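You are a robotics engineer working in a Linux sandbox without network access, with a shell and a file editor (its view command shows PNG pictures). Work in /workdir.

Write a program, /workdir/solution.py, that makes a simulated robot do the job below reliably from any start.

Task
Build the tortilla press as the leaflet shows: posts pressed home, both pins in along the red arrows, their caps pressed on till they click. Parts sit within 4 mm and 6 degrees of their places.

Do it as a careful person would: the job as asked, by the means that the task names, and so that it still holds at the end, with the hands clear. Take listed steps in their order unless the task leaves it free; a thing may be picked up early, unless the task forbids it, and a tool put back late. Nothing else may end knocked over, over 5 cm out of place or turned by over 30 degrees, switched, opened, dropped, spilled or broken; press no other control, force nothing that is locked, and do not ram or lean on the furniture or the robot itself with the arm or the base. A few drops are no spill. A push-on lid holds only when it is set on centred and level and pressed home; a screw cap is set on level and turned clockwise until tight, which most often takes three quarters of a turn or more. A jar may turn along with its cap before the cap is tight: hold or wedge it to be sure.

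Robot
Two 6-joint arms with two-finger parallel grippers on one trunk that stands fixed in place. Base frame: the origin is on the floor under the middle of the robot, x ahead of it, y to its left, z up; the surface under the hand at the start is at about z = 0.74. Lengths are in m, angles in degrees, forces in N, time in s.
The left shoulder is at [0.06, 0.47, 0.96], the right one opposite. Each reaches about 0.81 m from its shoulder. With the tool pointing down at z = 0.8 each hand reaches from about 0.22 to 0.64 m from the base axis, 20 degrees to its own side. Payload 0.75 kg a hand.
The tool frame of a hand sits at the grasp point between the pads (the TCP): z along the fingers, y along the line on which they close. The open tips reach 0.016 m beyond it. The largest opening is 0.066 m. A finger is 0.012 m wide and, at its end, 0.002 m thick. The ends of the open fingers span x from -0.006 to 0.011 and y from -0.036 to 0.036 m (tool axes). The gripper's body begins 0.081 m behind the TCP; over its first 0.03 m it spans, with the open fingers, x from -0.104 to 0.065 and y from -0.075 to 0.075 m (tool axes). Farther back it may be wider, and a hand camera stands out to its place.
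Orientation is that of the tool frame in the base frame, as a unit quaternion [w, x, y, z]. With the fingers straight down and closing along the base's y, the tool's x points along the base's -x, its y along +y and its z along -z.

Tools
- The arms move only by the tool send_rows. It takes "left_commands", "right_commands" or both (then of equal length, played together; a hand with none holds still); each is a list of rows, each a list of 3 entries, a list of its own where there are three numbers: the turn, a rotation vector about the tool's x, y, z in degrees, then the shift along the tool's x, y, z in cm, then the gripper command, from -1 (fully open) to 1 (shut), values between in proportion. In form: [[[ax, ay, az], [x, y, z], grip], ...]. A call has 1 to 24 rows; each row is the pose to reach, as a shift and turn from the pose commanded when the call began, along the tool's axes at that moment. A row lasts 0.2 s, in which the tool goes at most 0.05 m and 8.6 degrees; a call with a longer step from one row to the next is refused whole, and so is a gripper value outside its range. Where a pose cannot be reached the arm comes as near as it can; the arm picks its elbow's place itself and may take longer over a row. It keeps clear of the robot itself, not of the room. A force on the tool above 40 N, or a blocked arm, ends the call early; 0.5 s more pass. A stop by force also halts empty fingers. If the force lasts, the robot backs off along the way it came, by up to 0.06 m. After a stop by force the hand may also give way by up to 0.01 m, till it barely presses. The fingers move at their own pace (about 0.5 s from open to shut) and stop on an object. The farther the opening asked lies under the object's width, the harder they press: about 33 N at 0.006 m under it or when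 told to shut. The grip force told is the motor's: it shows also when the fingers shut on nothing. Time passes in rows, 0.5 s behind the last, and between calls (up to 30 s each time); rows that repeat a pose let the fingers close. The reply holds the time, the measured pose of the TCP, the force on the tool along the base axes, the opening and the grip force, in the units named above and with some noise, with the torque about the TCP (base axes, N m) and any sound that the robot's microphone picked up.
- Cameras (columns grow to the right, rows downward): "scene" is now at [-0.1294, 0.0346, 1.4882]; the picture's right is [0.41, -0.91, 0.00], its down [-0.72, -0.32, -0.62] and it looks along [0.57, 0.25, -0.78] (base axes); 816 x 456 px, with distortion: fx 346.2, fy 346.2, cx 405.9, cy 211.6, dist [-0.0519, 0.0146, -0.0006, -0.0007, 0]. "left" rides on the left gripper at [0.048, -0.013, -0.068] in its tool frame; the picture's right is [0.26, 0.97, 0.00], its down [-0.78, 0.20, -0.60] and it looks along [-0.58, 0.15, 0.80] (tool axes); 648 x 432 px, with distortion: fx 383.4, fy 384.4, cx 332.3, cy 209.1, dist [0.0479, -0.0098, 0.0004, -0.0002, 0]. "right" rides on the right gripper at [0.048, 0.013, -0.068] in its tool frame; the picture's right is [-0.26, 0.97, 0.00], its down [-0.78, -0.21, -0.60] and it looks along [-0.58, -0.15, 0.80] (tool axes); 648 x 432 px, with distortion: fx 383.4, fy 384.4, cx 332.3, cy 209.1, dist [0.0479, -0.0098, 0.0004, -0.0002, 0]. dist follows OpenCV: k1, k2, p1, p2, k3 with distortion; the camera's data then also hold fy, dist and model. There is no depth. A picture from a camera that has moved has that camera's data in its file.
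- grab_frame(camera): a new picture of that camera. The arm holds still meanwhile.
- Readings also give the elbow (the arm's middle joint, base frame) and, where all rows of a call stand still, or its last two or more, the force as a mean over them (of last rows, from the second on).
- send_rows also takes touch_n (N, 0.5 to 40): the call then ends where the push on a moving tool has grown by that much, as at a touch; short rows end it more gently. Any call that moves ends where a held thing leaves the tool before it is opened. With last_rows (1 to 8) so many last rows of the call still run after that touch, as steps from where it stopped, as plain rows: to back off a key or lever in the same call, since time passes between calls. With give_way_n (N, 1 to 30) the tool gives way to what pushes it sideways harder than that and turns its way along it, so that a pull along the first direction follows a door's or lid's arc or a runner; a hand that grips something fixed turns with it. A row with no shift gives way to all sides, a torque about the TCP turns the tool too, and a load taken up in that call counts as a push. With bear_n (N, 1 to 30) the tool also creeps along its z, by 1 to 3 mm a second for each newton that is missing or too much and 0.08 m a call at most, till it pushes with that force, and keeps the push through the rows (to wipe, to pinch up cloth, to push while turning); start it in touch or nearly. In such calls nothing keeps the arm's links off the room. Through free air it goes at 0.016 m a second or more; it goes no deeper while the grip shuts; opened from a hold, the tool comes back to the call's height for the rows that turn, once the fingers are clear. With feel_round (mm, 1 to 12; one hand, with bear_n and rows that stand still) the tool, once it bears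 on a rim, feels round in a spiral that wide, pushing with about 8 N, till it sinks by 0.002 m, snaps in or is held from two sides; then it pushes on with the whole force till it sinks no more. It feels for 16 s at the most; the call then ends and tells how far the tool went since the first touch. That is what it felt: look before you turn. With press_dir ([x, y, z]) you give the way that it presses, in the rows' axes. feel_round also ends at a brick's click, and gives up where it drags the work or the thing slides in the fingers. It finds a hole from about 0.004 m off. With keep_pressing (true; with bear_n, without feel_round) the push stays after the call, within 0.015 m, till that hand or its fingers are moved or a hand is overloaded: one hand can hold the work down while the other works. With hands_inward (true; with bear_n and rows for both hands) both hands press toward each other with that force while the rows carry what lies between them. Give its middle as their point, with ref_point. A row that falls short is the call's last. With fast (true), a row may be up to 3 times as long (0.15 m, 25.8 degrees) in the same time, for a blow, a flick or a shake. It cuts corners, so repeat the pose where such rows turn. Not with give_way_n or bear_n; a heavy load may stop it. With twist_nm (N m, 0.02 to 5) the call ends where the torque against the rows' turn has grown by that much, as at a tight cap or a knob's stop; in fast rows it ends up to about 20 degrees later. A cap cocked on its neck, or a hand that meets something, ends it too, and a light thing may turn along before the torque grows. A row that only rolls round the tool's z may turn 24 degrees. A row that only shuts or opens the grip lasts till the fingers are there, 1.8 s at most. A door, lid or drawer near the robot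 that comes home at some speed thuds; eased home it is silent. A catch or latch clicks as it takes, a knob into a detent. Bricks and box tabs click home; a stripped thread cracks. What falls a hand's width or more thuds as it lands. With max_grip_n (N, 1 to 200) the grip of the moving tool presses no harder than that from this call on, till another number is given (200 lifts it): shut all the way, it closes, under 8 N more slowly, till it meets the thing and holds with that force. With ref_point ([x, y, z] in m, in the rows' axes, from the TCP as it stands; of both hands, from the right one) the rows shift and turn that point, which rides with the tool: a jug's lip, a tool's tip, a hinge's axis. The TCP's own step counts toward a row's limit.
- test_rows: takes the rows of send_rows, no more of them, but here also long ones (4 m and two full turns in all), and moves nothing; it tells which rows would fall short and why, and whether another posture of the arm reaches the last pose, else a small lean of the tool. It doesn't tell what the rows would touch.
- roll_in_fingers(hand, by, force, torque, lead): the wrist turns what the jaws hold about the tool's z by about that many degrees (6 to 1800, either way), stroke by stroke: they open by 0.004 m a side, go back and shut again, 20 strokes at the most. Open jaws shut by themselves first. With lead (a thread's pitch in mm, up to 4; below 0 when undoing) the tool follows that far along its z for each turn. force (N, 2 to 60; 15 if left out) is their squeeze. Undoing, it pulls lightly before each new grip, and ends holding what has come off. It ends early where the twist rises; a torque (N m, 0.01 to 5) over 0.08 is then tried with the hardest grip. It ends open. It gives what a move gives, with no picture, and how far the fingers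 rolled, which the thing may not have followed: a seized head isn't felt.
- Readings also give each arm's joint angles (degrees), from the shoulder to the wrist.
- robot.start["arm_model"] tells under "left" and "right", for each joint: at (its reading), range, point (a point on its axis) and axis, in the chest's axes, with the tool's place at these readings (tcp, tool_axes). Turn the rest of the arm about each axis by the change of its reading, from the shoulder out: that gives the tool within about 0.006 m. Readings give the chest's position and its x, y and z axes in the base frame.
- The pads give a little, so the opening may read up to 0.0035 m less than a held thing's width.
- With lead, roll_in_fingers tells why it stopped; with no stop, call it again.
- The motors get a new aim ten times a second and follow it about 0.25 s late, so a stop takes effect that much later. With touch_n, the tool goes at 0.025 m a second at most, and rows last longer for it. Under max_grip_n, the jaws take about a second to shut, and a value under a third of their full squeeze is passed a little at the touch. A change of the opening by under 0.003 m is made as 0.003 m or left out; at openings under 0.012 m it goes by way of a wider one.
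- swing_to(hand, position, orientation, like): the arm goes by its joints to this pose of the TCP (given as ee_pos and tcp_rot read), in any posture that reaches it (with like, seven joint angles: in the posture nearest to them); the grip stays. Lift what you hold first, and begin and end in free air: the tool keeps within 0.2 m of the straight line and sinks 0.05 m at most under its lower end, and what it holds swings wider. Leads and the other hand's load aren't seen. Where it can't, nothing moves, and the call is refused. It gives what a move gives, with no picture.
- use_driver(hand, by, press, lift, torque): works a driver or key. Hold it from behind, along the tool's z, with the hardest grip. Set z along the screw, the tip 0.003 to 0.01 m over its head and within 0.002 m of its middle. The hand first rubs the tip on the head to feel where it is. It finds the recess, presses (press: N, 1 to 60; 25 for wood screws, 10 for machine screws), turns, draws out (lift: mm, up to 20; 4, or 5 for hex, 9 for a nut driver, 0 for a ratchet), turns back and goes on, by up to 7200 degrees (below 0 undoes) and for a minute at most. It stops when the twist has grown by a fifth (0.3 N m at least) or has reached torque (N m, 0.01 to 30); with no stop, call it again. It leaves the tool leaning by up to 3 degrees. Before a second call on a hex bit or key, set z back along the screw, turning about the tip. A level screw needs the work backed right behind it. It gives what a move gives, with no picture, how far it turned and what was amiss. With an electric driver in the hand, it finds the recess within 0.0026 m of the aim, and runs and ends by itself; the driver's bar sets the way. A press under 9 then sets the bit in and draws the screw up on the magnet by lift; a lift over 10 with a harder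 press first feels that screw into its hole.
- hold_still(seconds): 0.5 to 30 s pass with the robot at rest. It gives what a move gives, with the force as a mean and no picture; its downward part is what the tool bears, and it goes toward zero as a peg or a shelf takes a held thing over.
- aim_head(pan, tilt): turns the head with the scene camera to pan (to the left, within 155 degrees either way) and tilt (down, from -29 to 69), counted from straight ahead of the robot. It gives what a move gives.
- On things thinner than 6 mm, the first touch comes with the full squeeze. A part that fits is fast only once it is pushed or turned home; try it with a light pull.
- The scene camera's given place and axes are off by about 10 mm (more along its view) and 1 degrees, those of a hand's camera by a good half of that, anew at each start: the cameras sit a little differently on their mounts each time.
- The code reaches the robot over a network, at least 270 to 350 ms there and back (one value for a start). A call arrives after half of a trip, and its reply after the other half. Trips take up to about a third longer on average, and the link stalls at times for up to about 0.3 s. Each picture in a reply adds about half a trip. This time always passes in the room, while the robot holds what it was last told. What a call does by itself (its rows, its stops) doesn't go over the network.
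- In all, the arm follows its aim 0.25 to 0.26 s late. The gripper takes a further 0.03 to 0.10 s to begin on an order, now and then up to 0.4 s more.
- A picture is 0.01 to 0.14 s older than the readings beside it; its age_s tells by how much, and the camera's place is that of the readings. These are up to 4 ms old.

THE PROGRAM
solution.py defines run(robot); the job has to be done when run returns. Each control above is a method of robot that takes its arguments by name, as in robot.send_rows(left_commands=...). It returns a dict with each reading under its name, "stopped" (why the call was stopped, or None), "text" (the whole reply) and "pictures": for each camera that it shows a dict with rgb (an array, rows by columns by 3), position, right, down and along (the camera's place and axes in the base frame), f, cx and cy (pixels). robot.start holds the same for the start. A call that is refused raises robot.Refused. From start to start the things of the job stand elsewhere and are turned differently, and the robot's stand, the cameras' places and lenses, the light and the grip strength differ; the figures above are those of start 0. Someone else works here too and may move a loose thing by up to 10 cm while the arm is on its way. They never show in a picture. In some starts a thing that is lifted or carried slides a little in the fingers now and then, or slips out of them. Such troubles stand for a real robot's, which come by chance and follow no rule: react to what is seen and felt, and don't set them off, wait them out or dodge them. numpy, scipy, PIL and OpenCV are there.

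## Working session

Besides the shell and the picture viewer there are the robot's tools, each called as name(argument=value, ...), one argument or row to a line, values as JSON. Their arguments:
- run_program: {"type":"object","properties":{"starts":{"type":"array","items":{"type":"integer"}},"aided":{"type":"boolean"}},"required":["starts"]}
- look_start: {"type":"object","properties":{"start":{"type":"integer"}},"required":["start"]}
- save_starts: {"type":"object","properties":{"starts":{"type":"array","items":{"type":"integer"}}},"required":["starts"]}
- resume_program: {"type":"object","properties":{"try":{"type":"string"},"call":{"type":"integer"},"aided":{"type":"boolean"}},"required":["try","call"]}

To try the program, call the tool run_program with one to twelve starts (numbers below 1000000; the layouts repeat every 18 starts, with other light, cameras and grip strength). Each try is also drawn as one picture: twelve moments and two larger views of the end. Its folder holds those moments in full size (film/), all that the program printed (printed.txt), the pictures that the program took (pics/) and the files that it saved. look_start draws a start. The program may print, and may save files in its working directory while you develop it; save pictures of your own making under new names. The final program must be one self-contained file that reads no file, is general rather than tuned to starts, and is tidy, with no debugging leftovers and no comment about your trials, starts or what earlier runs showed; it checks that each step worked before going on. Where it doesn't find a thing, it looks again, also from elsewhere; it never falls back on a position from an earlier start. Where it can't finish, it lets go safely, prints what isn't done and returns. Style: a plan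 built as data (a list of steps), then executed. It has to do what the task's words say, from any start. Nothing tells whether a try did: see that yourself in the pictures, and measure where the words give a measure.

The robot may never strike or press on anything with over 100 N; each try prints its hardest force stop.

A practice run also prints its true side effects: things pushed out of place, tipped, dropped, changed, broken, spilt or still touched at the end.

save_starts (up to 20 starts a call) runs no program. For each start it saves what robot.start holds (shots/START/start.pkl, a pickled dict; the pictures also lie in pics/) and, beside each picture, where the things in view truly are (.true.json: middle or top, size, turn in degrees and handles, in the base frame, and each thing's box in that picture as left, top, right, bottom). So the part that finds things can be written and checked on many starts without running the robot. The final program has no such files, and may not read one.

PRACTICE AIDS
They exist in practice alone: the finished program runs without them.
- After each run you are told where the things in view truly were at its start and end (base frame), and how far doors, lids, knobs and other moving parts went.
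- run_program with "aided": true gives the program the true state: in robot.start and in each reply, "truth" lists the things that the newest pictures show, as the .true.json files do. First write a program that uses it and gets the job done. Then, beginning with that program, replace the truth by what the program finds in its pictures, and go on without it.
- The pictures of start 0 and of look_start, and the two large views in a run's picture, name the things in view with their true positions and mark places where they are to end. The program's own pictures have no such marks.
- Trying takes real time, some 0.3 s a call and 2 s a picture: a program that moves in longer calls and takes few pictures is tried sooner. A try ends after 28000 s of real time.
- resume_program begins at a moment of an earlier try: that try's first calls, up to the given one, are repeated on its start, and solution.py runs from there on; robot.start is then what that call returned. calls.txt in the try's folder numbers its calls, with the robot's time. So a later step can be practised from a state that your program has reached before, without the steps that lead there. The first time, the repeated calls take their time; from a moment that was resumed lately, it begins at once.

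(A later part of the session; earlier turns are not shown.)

View /tmp/m.png

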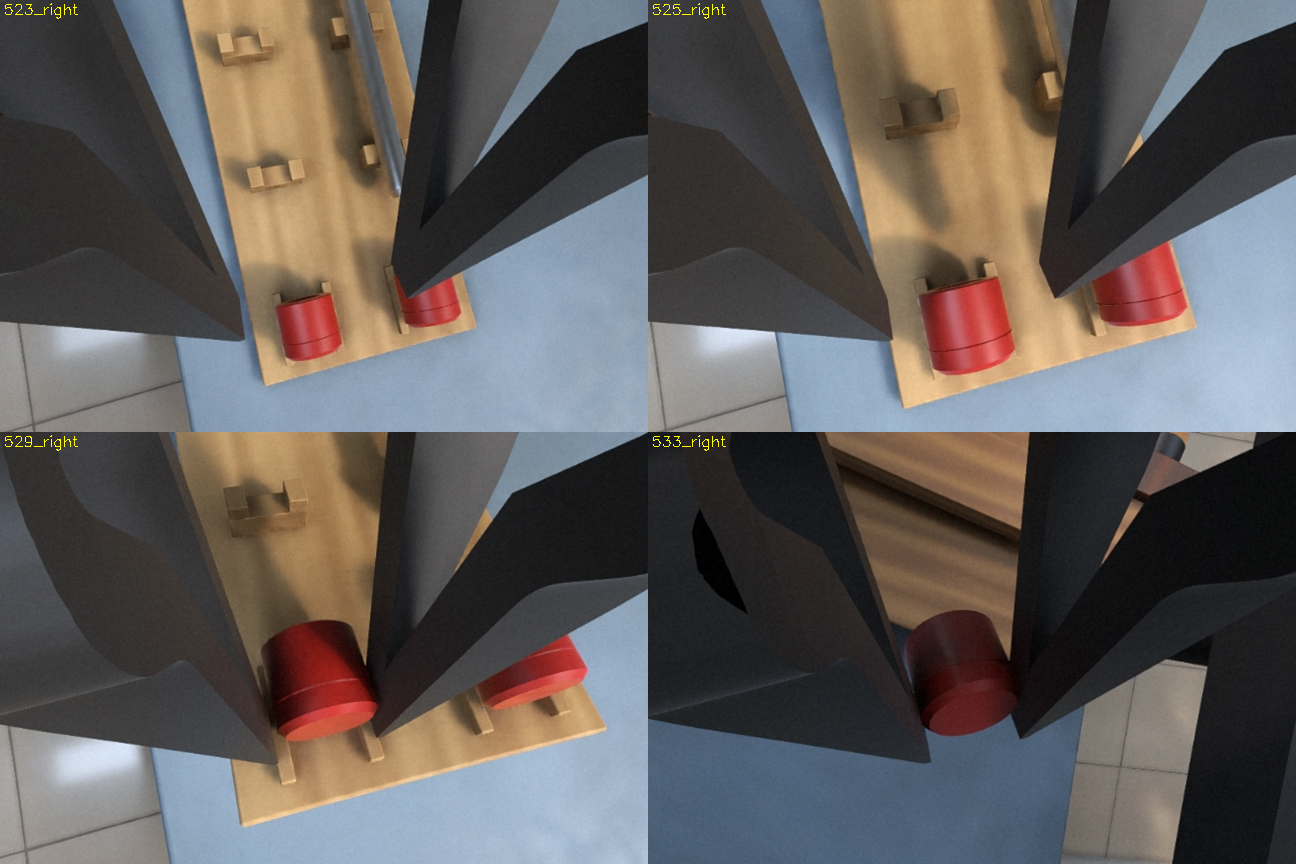

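```bash
cd /workdir; ls; wc -l src/*; cat build.sh; cat src/a_geo.py src/b_shapes.py
```

```text
build.sh
dev
pics
runs
shots
solution.py
src
start0
   106 src/a_geo.py
   181 src/b_shapes.py
   126 src/c_arms.py
   272 src/d_see.py
   128 src/e_find.py
   120 src/f_world.py
   260 src/g_rig.py
   275 src/h_look.py
   259 src/i_plan.py
   312 src/j_handle.py
   235 src/k_build.py
    62 src/l_job.py
  2336 total
#!/bin/bash
# usage: build.sh [extra dev files...]
cd /workdir
cat src/[a-z]_*.py | grep -v -E '^from [a-z]_[a-z]+ import \*$' > /tmp/sol.py
for f in "$@"; do echo >> /tmp/sol.py; cat $f >> /tmp/sol.py; done
cp /tmp/sol.py solution.py; python3 -c "import ast;ast.parse(open('/workdir/solution.py').read())" && wc -l solution.py
import cv2
import numpy as np
from scipy.spatial.transform import Rotation

# ---------------------------------------------------------------- geometry

inv = np.linalg.inv
norm = np.linalg.norm
X, Y, Z = np.eye(3)


def pose(R=None, p=(0, 0, 0)):
    R, p = np.eye(3) if R is None else R, np.asarray(p, float)
    T = np.zeros(np.broadcast_shapes(R.shape[:-2], p.shape[:-1]) + (4, 4))
    T[..., :3, :3], T[..., :3, 3], T[..., 3, 3] = R, p, 1
    return T


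def shift(x=0.0, y=0.0, z=0.0):
    return pose(None, np.stack(np.broadcast_arrays(x, y, z), -1))


def about(axis, degrees):
    a = np.radians(degrees)
    T = np.tile(np.eye(4), np.shape(a) + (1, 1))
    i, j = (axis + 1) % 3, (axis + 2) % 3
    T[..., i, i] = T[..., j, j] = np.cos(a)
    T[..., j, i], T[..., i, j] = np.sin(a), -np.sin(a)
    return T


def Rx(degrees):
    return about(0, degrees)


def Ry(degrees):
    return about(1, degrees)


def Rz(degrees):
    return about(2, degrees)


def turn(vector):
    """The turn by a rotation vector in degrees."""
    return pose(Rotation.from_rotvec(vector, degrees=True).as_matrix())


def move(T, points):
    points = np.asarray(points, float)
    if points.ndim == 1:
        return T[..., :3, :3] @ points + T[..., :3, 3]
    return points @ np.swapaxes(T[..., :3, :3], -1, -2) + T[..., None, :3, 3]


def twist(v):
    """Pose of a step given as a shift in m and a turn in rad."""
    v = np.asarray(v, float)
    return pose(Rotation.from_rotvec(v[..., 3:]).as_matrix(), v[..., :3])


def twist_of(T):
    return np.concatenate([T[..., :3, 3], Rotation.from_matrix(T[..., :3, :3]).as_rotvec()], -1)


def gap(A, B):
    """Distance in m and angle in degrees between two poses."""
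    v = twist_of(inv(A) @ B)
    return norm(v[..., :3], axis=-1), np.degrees(norm(v[..., 3:], axis=-1))


def between(A, B, count):
    """Poses on the straight way from A to B, without A."""
    return A @ twist(np.arange(1, count + 1)[:, None] / count * twist_of(inv(A) @ B))


def adjoint(T):
    R = T[:3, :3]
    return np.block([[R, np.cross(T[:3, 3], R.T).T], [np.zeros((3, 3)), R]])


def unit(v):
    return v / np.maximum(norm(v, axis=-1, keepdims=True), 1e-12)


def angle(a, b):
    return np.degrees(np.arccos(np.clip(np.sum(unit(a) * unit(b), -1), -1, 1)))


def aligned(a, b):
    """The least turn that takes direction a to direction b."""
    return turn(unit(np.cross(a, b)) * angle(a, b))


def wrap(a):
    return (a + 180) % 360 - 180


def spread(mm, degrees):
    """Covariance of a pose from its standard deviations along and about its axes."""
    return np.diag(np.r_[np.ones(3) * mm / 1000, np.radians(np.ones(3) * degrees)] ** 2)


def grid(*axes):
    """Every combination of the given values, as one flat array for each."""
    return [a.ravel() for a in np.meshgrid(*axes, indexing='ij')]
from a_geo import *

# ---------------------------------------------------------------- shapes

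ROUND, SHARP, OPENING, MARK = range(4)
OAK, PINE, WALNUT, RED, STEEL, BLACK = range(6)
BORE = 0.0055


class Shape:
    """Convex solids, with points along their edges and round the holes and marks on them."""

    def __init__(self):
        self.solids, self.corners, self.stuffs, self.marks, self.rows = [], [], [], [], []

    def _edge(self, a, b, n1, n2, kind, stuff, pitch):
        count = max(1, int(round(norm(b - a) / pitch)))
        for s in (np.arange(count) + 0.5) / count:
            self.rows.append(np.r_[a + s * (b - a), (b - a) / count, n1, n2, kind, stuff])

    def loft(self, rings, stuff, pitch=0.002):
        rings = np.array(rings, float)
        m, k = rings.shape[:2]
        middle = rings.mean((0, 1))
        nxt = np.roll(rings, -1, 1)
        side = unit(np.cross(nxt[1:] - rings[:-1], rings[1:] - nxt[:-1]))
        side *= np.sign(np.sum(side * (rings[:-1] - middle), -1, keepdims=True))
        ends = [unit(np.cross(r - r.mean(0), np.roll(r, -1, 0) - r.mean(0)).sum(0)) for r in rings[[0, -1]]]
        ends = [n * np.sign(n @ (r[0] - middle)) for n, r in zip(ends, rings[[0, -1]])]
        normals = np.vstack([side.reshape(-1, 3), ends])
        points = rings.reshape(-1, 3)
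        self.solids.append(np.c_[normals, (points @ normals.T).max(0)])
        self.corners.append(points)
        self.stuffs.append(stuff)
        for i in range(m):
            for j in range(k):
                edges = [(nxt[i, j], side[i - 1, j] if i else ends[0], side[i, j] if i < m - 1 else ends[1])]
                if i < m - 1:
                    edges.append((rings[i + 1, j], side[i, j - 1], side[i, j]))
                for b, n1, n2 in edges:
                    self._edge(rings[i, j], b, n1, n2, SHARP if n1 @ n2 < 0.5 else ROUND, stuff, pitch)
        return self

    def outline(self, points, normal, kind, stuff):
        points, normal = np.array(points, float), np.array(normal, float)
        nxt = np.roll(points, -1, 0)
        sense = np.sign(np.cross(points, nxt).sum(0) @ normal)
        self.marks.append(points)
        for a, b in zip(points, nxt):
            self._edge(a, b, normal, sense * unit(np.cross(b - a, normal)), kind, stuff, 0.0015)
        return self

    def bore(self, half, y, z, stuff):
        for s in (-1, 1):
            self.outline(disc(s * half, BORE) + (0, y, z), (s, 0, 0), OPENING, stuff)
        return self

    def done(self):
        rows = np.array(self.rows)
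        keep = np.ones(len(rows), bool)
        for n1, n2 in ((rows[:, 6:9], rows[:, 9:12]), (rows[:, 9:12], rows[:, 6:9])):
            probe = rows[:, :3] + 0.0004 * n1 - 0.0003 * unit(n2 - n1 * np.sum(n1 * n2, 1, keepdims=True))
            for planes in self.solids:
                keep &= (probe @ planes[:, :3].T > planes[:, 3]).any(1)
        self.rows = rows[keep | (rows[:, 12] >= OPENING)]
        self.points = np.vstack(self.corners)
        self.middle = (self.points.min(0) + self.points.max(0)) / 2
        self.radius = norm(self.points - self.middle, axis=1).max()
        self.skin = thin(np.vstack([self.points, self.rows[:, :3]]), max(0.007, self.radius / 9))
        return self


def thin(points, pitch):
    return points[np.unique(np.floor(points / pitch).astype(int), axis=0, return_index=True)[1]]


def rect(x, y, z, y0=0.0):
    return np.array([(-x, y0 - y, z), (x, y0 - y, z), (x, y0 + y, z), (-x, y0 + y, z)])


def ring(x0, x1, y0, y1, z):
    return np.array([(x0, y0, z), (x1, y0, z), (x1, y1, z), (x0, y1, z)])


def section(x, y, z0, z1):
    return np.array([(-x, y, z0), (x, y, z0), (x, y, z1), (-x, y, z1)])


def disc(x, radius, sides=24):
    a = np.arange(sides) * 2 * np.pi / sides
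    return np.c_[np.full(sides, x), radius * np.cos(a), radius * np.sin(a)]


def solids_at(solids, T):
    out = []
    for planes in solids:
        n = planes[:, :3] @ T[:3, :3].T
        out.append(np.c_[n, planes[:, 3] + n @ T[:3, 3]])
    return out


def outside(points, solids):
    """How far each point lies outside the solids, at the least; below zero inside."""
    return np.min([(points @ planes[:, :3].T - planes[:, 3]).max(-1) for planes in solids], 0)


# ---------------------------------------------------------------- the kit
# In the base's frame the arrows point along x and the short posts stand at +y. All holes run along x.

TABLE = 0.74
DECK = 0.034
SOCKET_X, SOCKET_Y, TENON = 0.029, 0.112, 0.020
POST_HEIGHT = {'short post': 0.048, 'tall post': 0.070}
POST_HOLE = {'short post': 0.031, 'tall post': 0.053}
RIB_TOP, SHAFT, HEAD, CAP, KNOB = 0.042, 0.096, 0.012, 0.020, 0.011


def base_shape():
    shape = Shape().loft([rect(0.085, 0.138, 0), rect(0.085, 0.138, DECK)], OAK, 0.003)
    half = [(-0.0803, 0.0035), (-0.0603, 0.0035), (-0.0603, 0.010)]
    arrow = np.array([(x, y, DECK) for x, y in half + [(-0.0452, 0)] + [(x, -y) for x, y in half[::-1]]])
    for y, length in ((SOCKET_Y, 0.0145), (-SOCKET_Y, 0.0115)):
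        for x in (-SOCKET_X, SOCKET_X):
            shape.outline(rect(0.0105, length, DECK, y) + (x, 0, 0), Z, OPENING, OAK)
        shape.outline(arrow + (0, y, 0), Z, MARK, RED)
    return shape.done()


def post_shape(kind, body, tenon, stuff):
    shape = Shape().loft([rect(0.01, body, 0), rect(0.01, body, POST_HEIGHT[kind])], stuff)
    shape.loft([rect(0.008, tenon - 0.002, -TENON), rect(0.01, tenon, 0.002 - TENON), rect(0.01, tenon, 0)], stuff)
    return shape.bore(0.01, 0, POST_HOLE[kind], stuff).done()


def plate_shape():
    shape = Shape().loft([rect(w, w, z) for w, z in ((0.0838, 0), (0.085, 0.0012), (0.085, 0.0188), (0.0838, 0.02))], OAK, 0.003)
    shape.loft([section(0.018, y, 0.02, RIB_TOP) for y in (-0.07, 0.127)], OAK)
    return shape.bore(0.018, SOCKET_Y, POST_HOLE['short post'], OAK).done()


def lever_shape():
    shape = Shape().loft([section(w, y, 0, 0.022) for w, y in ((0.018, -0.015), (0.018, 0.17), (0.012, 0.214))], PINE)
    shape.loft([section(w, y, 0, 0.022) for w, y in ((0.012, 0.214), (0.012, 0.2635), (0.007, 0.27))], PINE)
    return shape.bore(0.018, 0, 0.011, PINE).done()


def knob(x0, x1):
    return [disc(x0, KNOB - 0.001), disc(x0 + 0.001, KNOB), disc(x1 - 0.0012, KNOB), disc(x1, KNOB - 0.0012)]


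def pin_shape():
    shape = Shape().loft(knob(-HEAD, 0), BLACK)
    return shape.loft([disc(0, 0.0049), disc(SHAFT - 0.002, 0.0049), disc(SHAFT, 0.0029)], STEEL).done()


def cap_shape():
    return Shape().loft(knob(0, CAP), RED).outline(disc(0, BORE), -X, OPENING, RED).done()


def rest_shape():
    shape = Shape().loft([rect(0.088, 0.046, 0), rect(0.088, 0.046, 0.004)], PINE, 0.003)
    edges = len(shape.rows)
    for y in (-0.024, 0.024):
        for x0, x1, half, top in ((-0.054, -0.046, 0.011, 0.016), (0.002, 0.010, 0.011, 0.016), (0.055, 0.081, 0.010, 0.007)):
            shape.loft([ring(x0, x1, y - half, y + half, z) for z in (0.004, top)], PINE, 0.01)
    del shape.rows[edges:]
    return shape.done()


SHAPES = {
    'base': base_shape(),
    'plate': plate_shape(),
    'lever': lever_shape(),
    'rest': rest_shape(),
    'short post': post_shape('short post', 0.018, 0.014, WALNUT),
    'tall post': post_shape('tall post', 0.016, 0.011, PINE),
    'pin': pin_shape(),
    'cap': cap_shape(),
}
ON_REST = {f'{kind} {i + 1}': (kind, shift(x, y, 0.0163)) for kind, x in (('pin', -0.068), ('cap', 0.058))
           for i, y in enumerate((-0.024, 0.024))}
```

```bash
cd /workdir; cat src/c_arms.py src/d_see.py
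```

```text
from b_shapes import *
from functools import lru_cache

# ---------------------------------------------------------------- the arms

SIDES = {'left': -1, 'right': 1}
OTHER = {'left': 'right', 'right': 'left'}
UPPER, SKEW, FORE, REACH = np.hypot(0.3, 0.06), np.degrees(np.arctan2(0.3, 0.06)), 0.3, 0.1998
LOWEST, HIGHEST = np.array([[-170, -98, 21, -168, -99, -168], [170, 64, 168, 168, 120, 168]])
WIDEST = 0.066
FINGER = [(-0.0004, 0.0098, 0.0, 0.001, 0.0158), (-0.018, 0.0195, 0.0047, 0.0233, -0.034),
          (-0.018, 0.0275, 0.0047, 0.036, -0.039), (-0.026, 0.033, 0.006, 0.040, -0.05), (-0.03, 0.033, 0.007, 0.041, -0.081)]
HOUSING = [(-0.035, 0.04, 0.075, -0.081, -0.111), (-0.104, -0.03, 0.035, -0.081, -0.14),
           (0.03, 0.066, 0.035, -0.056, -0.1), (-0.04, 0.04, 0.045, -0.111, -0.2)]


def shoulder(side):
    return np.array([0.06, -SIDES[side] * 0.47, 0.96])


def links(side, q):
    """Frames at the six joints and at the tool."""
    q, s = np.moveaxis(np.asarray(q, float), -1, 0), SIDES[side]
    frames = [pose(None, shoulder(side)) @ Rz(s * q[0])]
    for step in (Ry(q[1] - SKEW), shift(UPPER) @ Ry(q[2] - 90 + SKEW), shift(FORE) @ Rx(s * q[3]), Ry(q[4]),
                 Rx(s * q[5]), shift(REACH) @ Ry(90)):
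        frames.append(frames[-1] @ step)
    return frames


def tool_at(side, q):
    return links(side, q)[-1]


def jacobian(side, q):
    """The tool's twist, in its own axes, for a radian of each joint."""
    frames, s = links(side, q), SIDES[side]
    axes = np.array([F[:3, :3] @ a for F, a in zip(frames, (s * Z, Y, Y, s * X, Y, s * X))])
    return adjoint(inv(frames[-1])) @ np.c_[np.cross([F[:3, 3] for F in frames[:6]], axes), axes].T


def joints_for(side, T, flip):
    """Joint angles for tool poses, with the wrist bent one way (1) or the other (-1); NaN out of reach."""
    s = SIDES[side]
    wrist = T[..., :3, 3] - REACH * T[..., :3, 2] - shoulder(side)
    d = norm(wrist, axis=-1)
    azimuth = np.degrees(np.arctan2(wrist[..., 1], wrist[..., 0]))
    rise = np.degrees(np.arcsin(wrist[..., 2] / d))
    with np.errstate(invalid='ignore'):
        a, b = [np.degrees(np.arccos((u * u + d * d - v * v) / (2 * u * d))) for u, v in ((UPPER, FORE), (FORE, UPPER))]
    M = Ry(rise - b) @ Rz(-azimuth) @ T @ Ry(-90)
    return np.stack([s * azimuth, SKEW - rise - a, 90 - SKEW + a + b,
                     s * np.degrees(np.arctan2(flip * M[..., 1, 0], -flip * M[..., 2, 0])),
                     flip * np.degrees(np.arccos(np.clip(M[..., 0, 0], -1, 1))),
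                     s * np.degrees(np.arctan2(flip * M[..., 0, 1], flip * M[..., 0, 2]))], -1)


def joints_near(side, T, q):
    both = np.stack([joints_for(side, T, flip) for flip in (1, -1)])
    both = q + wrap(both - q)
    return np.where((abs(both[0] - q).sum(-1) <= abs(both[1] - q).sum(-1))[..., None], both[0], both[1])


def finger_rings(opening, s):
    return [ring(x0, x1, s * (opening / 2 + y0), s * (opening / 2 + y1), z) for x0, x1, y0, y1, z in FINGER]


def finger_shape(opening):
    """The outline of the fingertips, as the hand's own camera sees it."""
    shape = Shape()
    for s in (-1, 1):
        shape.loft(finger_rings(opening, s)[:2], BLACK, 0.001)
    shape.done().rows[:, 12] = ROUND
    shape.rows = shape.rows[shape.rows[:, 2] > -0.02]
    return shape


@lru_cache(None)
def hand_shape(millimetres):
    shape = Shape()
    for s in (-1, 1):
        rings = finger_rings(millimetres / 1000, s)
        shape.loft(rings[:2], BLACK, 0.005).loft(rings[1:4], BLACK, 0.02).loft(rings[3:], BLACK, 0.02)
    for x0, x1, y, z0, z1 in HOUSING:
        shape.loft([ring(x0, x1, -y, y, z) for z in (z0, z1)], BLACK, 0.02)
    points = np.vstack([shape.done().points, shape.rows[:, :3]])
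    tips = points[:, 2] > -0.03
    shape.skin = np.vstack([thin(points[tips], 0.005), thin(points[~tips], 0.02)])
    return shape


def hand(opening):
    return hand_shape(int(round(opening * 1000)))


def bar(x0, x1, y, z0, z1):
    return Shape().loft([ring(x0, x1, -y, y, z) for z in (z0, z1)], BLACK, 0.03).done()


LIMBS = {1: bar(0.08, UPPER + 0.03, 0.045, -0.04, 0.06), 2: bar(-0.03, FORE + 0.025, 0.042, -0.035, 0.035)}
TRUNK = bar(-0.3, 0.188, 0.62, 0.6, 0.826)


def arm_bodies(side, q, opening):
    """The hand and the limbs of an arm, as pairs of a pose and a shape."""
    frames = links(side, q)
    return [(frames[-1], hand(opening))] + [(frames[i], shape) for i, shape in LIMBS.items()]


AMPLE = 0.05


def clearance(bodies, obstacles, floor=True):
    """The least room, up to AMPLE, between moving bodies (many poses each) and fixed ones."""
    least = np.full(len(bodies[0][0]), AMPLE)
    for T, shape in bodies:
        if floor:
            least = np.minimum(least, (shape.skin @ T[:, 2, :3].T + T[:, 2, 3]).min(0) - TABLE)
        for place, other in obstacles:
            rel = inv(place) @ T
            near = np.flatnonzero((outside(move(rel, shape.middle), other.solids) < shape.radius + AMPLE) & (least > -0.004))
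            if len(near):
                rel = rel[near].astype(np.float32)
                least[near] = np.minimum(least[near], np.minimum(
                    outside(move(rel, shape.skin), other.solids).min(1), outside(move(inv(rel), other.skin), shape.solids).min(1)))
    return least
from c_arms import *
# ---------------------------------------------------------------- pictures

class Picture:
    """One camera frame: its lens, and its brightness and two hues at several scales."""

    def __init__(self, data, table=None):
        self.rgb = np.asarray(data['rgb'], np.float32)
        self.size = np.array(self.rgb.shape[1::-1])
        self.focal = np.array([data['f'], data.get('fy', data['f'])])
        self.centre = np.array([data['cx'], data['cy']])
        self.dist = np.array(data.get('dist', np.zeros(5)), float)
        u, _, v = np.linalg.svd(np.array([data['right'], data['down'], data['along']]).T)
        self.told = pose(u @ v, data['position'])
        self.hidden = np.zeros(self.rgb.shape[:2], np.uint8)
        self.floor = 0.06 * float(np.percentile(self.rgb[::4, ::4], 80)) + 2
        self._maps, self.fits, self.camera, self.colours = {}, {}, None, None
        self.table = np.zeros(3, np.float32)
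        tones = self.tones(cv2.GaussianBlur(self.rgb, (0, 0), 2)[::4, ::4])
        bluest = np.median(tones[tones[..., 1] < np.percentile(tones[..., 1], 10) + 0.03], 0)
        bluest[1] = min(bluest[1], -0.2)
        self.table = bluest if table is None or bluest[1] < table[1] + 0.06 else table

    def tones(self, rgb):
        r, g, b = np.moveaxis(np.log(rgb + self.floor), -1, 0)
        return np.stack([(r + g + b) / 3, r - b, g - (r + b) / 2], -1) - self.table

    def map(self, blur):
        if blur not in self._maps:
            self._maps[blur] = cv2.GaussianBlur(self.tones(cv2.GaussianBlur(self.rgb, (0, 0), 0.7)), (0, 0), blur)
        return self._maps[blur]

    def project(self, points):
        xy = points[..., :2] / np.maximum(points[..., 2:], 0.004)
        k1, k2, p1, p2 = self.dist[:4]
        r2 = np.minimum(np.sum(xy * xy, -1), 2.5)
        x, y = np.clip(xy[..., 0], -2, 2), np.clip(xy[..., 1], -2, 2)
        skew = np.stack([2 * p1 * x * y + p2 * (r2 + 2 * x * x), p1 * (r2 + 2 * y * y) + 2 * p2 * x * y], -1)
        return (xy * (1 + k1 * r2 + k2 * r2 * r2)[..., None] + skew) * self.focal + self.centre

    def rays(self, pixels):
        K = np.array([[self.focal[0], 0, self.centre[0]], [0, self.focal[1], self.centre[1]], [0, 0, 1]])
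        xy = cv2.undistortPoints(np.asarray(pixels, float).reshape(-1, 1, 2), K, self.dist)[:, 0]
        return np.c_[xy, np.ones(len(xy))]

    def index(self, uv):
        """Flat pixel indices, and whether each is in plain view."""
        u, v = np.rint(uv[..., 0]).astype(int), np.rint(uv[..., 1]).astype(int)
        w, h = self.size
        flat = np.clip(v, 0, h - 1) * w + np.clip(u, 0, w - 1)
        return flat, (u > 1) & (v > 1) & (u < w - 2) & (v < h - 2) & (self.hidden.ravel()[flat] == 0)

    def paint(self, canvas, corners, value, grow=3):
        """Fills what a convex body, given by its corners in the camera's frame, covers."""
        if corners[:, 2].min() <= 0.005:
            a, b = np.triu_indices(len(corners), 1)
            corners = (corners[a] + np.linspace(0, 1, 30)[:, None, None] * (corners[b] - corners[a])).reshape(-1, 3)
        else:
            corners = np.linspace(corners, np.roll(corners, 1, 0), 6).reshape(-1, 3)
        corners = corners[corners[:, 2] > 0.005]
        if len(corners) > 3:
            hull = cv2.convexHull(np.rint(self.project(corners)).astype(np.int32))
            cv2.fillConvexPoly(canvas, hull, value)
            cv2.polylines(canvas, [hull], True, value, 2 * grow)


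def blocked(points, solids, slack=0.0003):
    """Which points (camera frame) lie behind one of the solids."""
    out = np.zeros(len(points), bool)
    for planes in solids:
        along = points @ planes[:, :3].T
        room = planes[:, 3] - slack
        with np.errstate(divide='ignore', invalid='ignore'):
            t = room / along
        enter = np.where(along < 0, t, 0).max(1)
        leave = np.where(along > 0, t, 1).min(1)
        out |= np.maximum(enter, 0) < np.minimum(leave, 1)
    return out


class Edges:
    """The edge points of a shape that a picture should show, with the shape at T in the camera's frame."""

    def __init__(self, picture, shape, T, screens=(), margin=0.0, pitch=3.0, pick=None):
        rows = shape.rows
        eye = inv(T)[:3, 3]
        sight = unit(eye - rows[:, :3])
        f1, f2 = np.sum(sight * rows[:, 6:9], 1), np.sum(sight * rows[:, 9:12], 1)
        kind = rows[:, 12]
        rim = (f1 > 0) != (f2 > 0)
        use = np.where(kind >= OPENING, f1 > 0.25, rim | ((kind == SHARP) & (np.minimum(f1, f2) > 0.1)))
        index = np.flatnonzero(use) if pick is None else pick
        points = move(T, rows[index, :3])
        uv = picture.project(points)
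        step = (picture.project(move(T, rows[index, :3] + 0.01 * rows[index, 3:6])) - uv) * 100
        length = norm(step, axis=1)
        if pick is None:
            keep = (points[:, 2] > 0.012) & (uv > -margin).all(1) & (uv < picture.size + margin).all(1)
            keep &= np.diff(np.floor(np.cumsum(np.minimum(length, pitch)) / pitch + 1e-6), prepend=0) > 0
            keep[keep] = ~blocked(points[keep], solids_at(shape.solids, T))
            keep[keep] = ~blocked(points[keep], screens, -0.0005)
            index, points, uv, step, length = index[keep], points[keep], uv[keep], step[keep], length[keep]
        rows = rows[index]
        self.index, self.uv, self.kind, self.stuff = index, uv, rows[:, 12].astype(int), rows[:, 13].astype(int)
        self.rim = rim[index] & (self.kind < OPENING)
        self.length = np.maximum(length, pitch)
        outward = np.where((self.kind >= OPENING)[:, None], rows[:, 9:12], rows[:, 6:9] + rows[:, 9:12])
        normal = unit(step[:, ::-1] * (1, -1))
        away = picture.project(move(T, rows[:, :3] + 1e-5 * outward)) - uv
        self.normal = normal * np.where(np.sum(normal * away, 1) < 0, -1, 1)[:, None]
        steps = [np.broadcast_to(e, rows[:, :3].shape) for e in np.eye(3)] + [np.cross(e, rows[:, :3]) for e in np.eye(3)]
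        self.jacobian = np.stack([(picture.project(move(T, rows[:, :3] + 1e-6 * s)) - uv) * 1e6 for s in steps], -1)


# Hues (red over blue, green over both) of each material, counted from the table's, with their spread.
HUES = np.array([[0.92, 0.03], [0.78, 0.05], [0.66, -0.07], [1.25, -0.35], [0.25, 0], [0.27, 0]], np.float32)
SPREAD = np.array([[0.33, 0.13], [0.33, 0.13], [0.30, 0.13], [0.50, 0.25], [0.35, 0.15], [0.28, 0.15]], np.float32)


def likeness(tones, stuff):
    d = np.sum(((tones[..., 1:] - HUES[stuff]) / SPREAD[stuff]) ** 2, -1)
    return 1 / (1 + (d / 2) ** 2)


def evidence(inner, outer, edges):
    """How much the tones on the two sides look like each edge: 0 to 1."""
    d = outer - inner
    light = np.where(edges.kind == OPENING, np.maximum(d[..., 0], 0), np.where(edges.kind == MARK, 0, d[..., 0]))
    hue = np.where(edges.kind == OPENING, 0, np.where(edges.kind == MARK, 3 * np.maximum(d[..., 2], 0) ** 2,
                                                      d[..., 1] ** 2 + 2 * d[..., 2] ** 2))
    contrast = light * light + 2 * hue
    own = np.where((edges.kind == OPENING)[:, None], outer, inner)
    return contrast / (contrast + 0.08) * (0.15 + 0.85 * likeness(own, edges.stuff))


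UNSEEN = 0.35


def agreement(picture, edges, uv, reach):
    """Evidence for each edge point when it lies at uv, looked for within the reach in pixels."""
    tones = picture.map(max(0.5, reach / 2)).reshape(-1, 3)
    a, seen_a = picture.index(uv - reach * edges.normal)
    b, seen_b = picture.index(uv + reach * edges.normal)
    return np.where(seen_a & seen_b, evidence(tones[a], tones[b], edges), UNSEEN)


def root(cov):
    w, v = np.linalg.eigh(cov)
    return v * np.sqrt(np.maximum(w, 1e-16))


def search(picture, shape, T, cov, screens, rng):
    """Annealed search within the given uncertainty; returns a few likely poses."""
    L = root(cov)
    edges = Edges(picture, shape, T, screens)
    if len(edges.uv) < 6:
        edges = Edges(picture, shape, T, screens, 60)
    if len(edges.uv) < 6:
        return [T]
    spread = float(np.sqrt(np.mean(np.sum((edges.jacobian @ L) ** 2, (1, 2)))))
    if spread < 1.0:
        return [T]
    extent = float(np.sqrt(np.sum(np.var(edges.uv, 0))))
    stages = [r for r in (10, 6, 3.5, 2) if r <= max(2, min(1.2 * spread, extent / 5))]
    z = np.zeros((1, 6))
    for stage, reach in enumerate(stages):
        edges = Edges(picture, shape, T @ twist(L @ z[0]), screens, 2 * spread if stage == 0 else 30)
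        if len(edges.uv) > 170:
            edges = Edges(picture, shape, T @ twist(L @ z[0]), screens, pick=np.sort(rng.choice(
                edges.index, 170, False, unit_sum(np.where(edges.kind >= OPENING, 2.5, 1.0)))))
        if len(edges.uv) < 6:
            break
        J = edges.jacobian @ L
        across = np.einsum('nk,nkj->nj', edges.normal, J)
        stride = root(inv(across.T @ across / len(across) / reach ** 2 + 2 * np.eye(6)))
        points = shape.rows[edges.index, :3]

        def merit(z):
            uv = picture.project(move(T @ twist(z @ L.T), points).astype(np.float32))
            worth = min(len(points), 100) * 0.9
            return worth * agreement(picture, edges, uv, reach).mean(1) - 0.5 * np.sum(z * z, 1)

        if stage == 0:
            count = int(np.clip(150 * (spread / reach) ** 2, 150, 2500))
            z = np.vstack([z, 1.15 * rng.standard_normal((count, 6))])
        score = merit(z)
        keep = 10 if stage == 0 else 4
        chosen = []
        for i in np.argsort(-score)[:300]:
            if all(np.sqrt(np.mean((across @ (z[i] - z[j])) ** 2)) > 0.7 * reach for j in chosen):
                chosen.append(i)
                if len(chosen) == keep:
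                    break
        z, score = z[chosen], score[chosen]
        for scale in (1.0, 0.7, 0.5, 0.4, 0.3):
            tries = z[:, None] + scale * rng.standard_normal((len(z), 24, 6)) @ stride.T * 0.6
            scores = merit(tries.reshape(-1, 6)).reshape(len(z), -1)
            weights = np.exp(np.minimum(scores - scores.max(1, keepdims=True), 0) / 1.5)
            mean = np.einsum('ct,ctj->cj', weights / weights.sum(1, keepdims=True), tries)
            tries = np.concatenate([tries, mean[:, None], z[:, None]], 1)
            scores = np.c_[scores, merit(mean), score]
            z, score = tries[np.arange(len(z)), scores.argmax(1)], scores.max(1)
        order = np.argsort(-score)
        z, score = z[order], score[order]
    return [T @ twist(L @ v) for v in z[:2]]


def unit_sum(w):
    return w / w.sum()


def measure(picture, edges, reach):
    """Offset of the nearest fitting edge along each point's normal, its evidence, and whether it is in view."""
    offsets = np.arange(-reach - 2, reach + 2.01, 0.5)
    tangent = edges.normal[:, ::-1] * (1, -1)
    line = edges.uv[:, None] + offsets[:, None] * edges.normal[:, None]
    rgb = 0
    for side in (-1.5, 0, 1.5):
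        at = (line + side * tangent[:, None]).astype(np.float32)
        rgb = rgb + cv2.remap(picture.rgb, at[..., 0], at[..., 1], cv2.INTER_LINEAR, borderMode=cv2.BORDER_REPLICATE) / 3
    rgb = cv2.GaussianBlur(rgb, (5, 1), 1.0)
    tones = picture.tones(rgb).transpose(1, 0, 2)
    strength = evidence(tones[:-8], tones[8:], edges).T
    slope = norm(rgb[:, 5:-3] - rgb[:, 3:-5], axis=2)
    offsets = offsets[4:-4]
    peak = np.zeros(slope.shape, bool)
    peak[:, 1:-1] = (slope[:, 1:-1] >= slope[:, :-2]) & (slope[:, 1:-1] > slope[:, 2:])
    worth = peak * strength * np.sqrt(slope / (slope.max(1, keepdims=True) + 1e-6)) * np.exp(-0.5 * (offsets / (0.7 * reach)) ** 2)
    i, k = np.arange(len(slope)), np.clip(worth.argmax(1), 1, len(offsets) - 2)
    a, b, c = slope[i, k - 1], slope[i, k], slope[i, k + 1]
    found = offsets[k] + 0.5 * np.clip(0.5 * (a - c) / np.minimum(a - 2 * b + c, -1e-6), -0.5, 0.5)
    seen = picture.index(edges.uv - 2 * edges.normal)[1] & picture.index(edges.uv + 2 * edges.normal)[1]
    return found, strength[i, k] * peak[i, k] * seen, seen


class Fit:
    """A shape's pose in a picture, refined on its edges, with what the picture tells about it."""

    def __init__(self, picture, shape, T, prior, cov, screens):
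        self.T, self.info, self.pull = T, np.zeros((6, 6)), np.zeros(6)
        self.seen, self.support, self.share, self.merit = 0, 0.0, 0.0, -np.inf
        precision = inv(cov + 1e-13 * np.eye(6))
        for reach, soft in ((4, 2.0), (3, 1.2), (2.5, 0.8), (2.5, 0.7)):
            edges = Edges(picture, shape, self.T, screens)
            if len(edges.uv) < 6:
                return
            found, strength, seen = measure(picture, edges, reach)
            J = np.einsum('nk,nkj->nj', edges.normal, edges.jacobian)
            off = twist_of(inv(prior) @ self.T)
            step = np.zeros(6)
            for _ in range(4):
                miss = found - J @ step
                near = 1 / (1 + (miss / soft) ** 2) ** 2
                w = np.clip(1.6 * strength - 0.25, 0, 1) * near * np.minimum(edges.length, 12) / 12 / 0.5 ** 2
                self.info = J.T @ (J * w[:, None])
                self.pull = J.T @ (w * found)
                step = np.linalg.solve(self.info + precision, self.pull - precision @ off)
            self.T = self.T @ twist(step)
            self.pull = self.pull - self.info @ step
        good = np.clip(2.5 * strength - 0.25, 0, 1) / (1 + (miss / 1.3) ** 4)
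        count = seen * np.where(edges.rim | (edges.kind >= OPENING), 1, 0.4) * edges.length / 3
        self.edges, self.good = edges, good
        self.seen, self.support = float(count.sum()), float(count @ good)
        self.share = self.support / max(self.seen, 1)
        off = twist_of(inv(prior) @ self.T)
        self.surprise = float(off @ precision @ off)
        self.merit = 0.6 * (self.support - 0.4 * self.seen) - 0.5 * self.surprise


def locate(picture, shape, T, cov, screens, rng):
    return max((Fit(picture, shape, start, T, cov, screens) for start in search(picture, shape, T, cov, screens, rng)),
               key=lambda fit: fit.merit)
```

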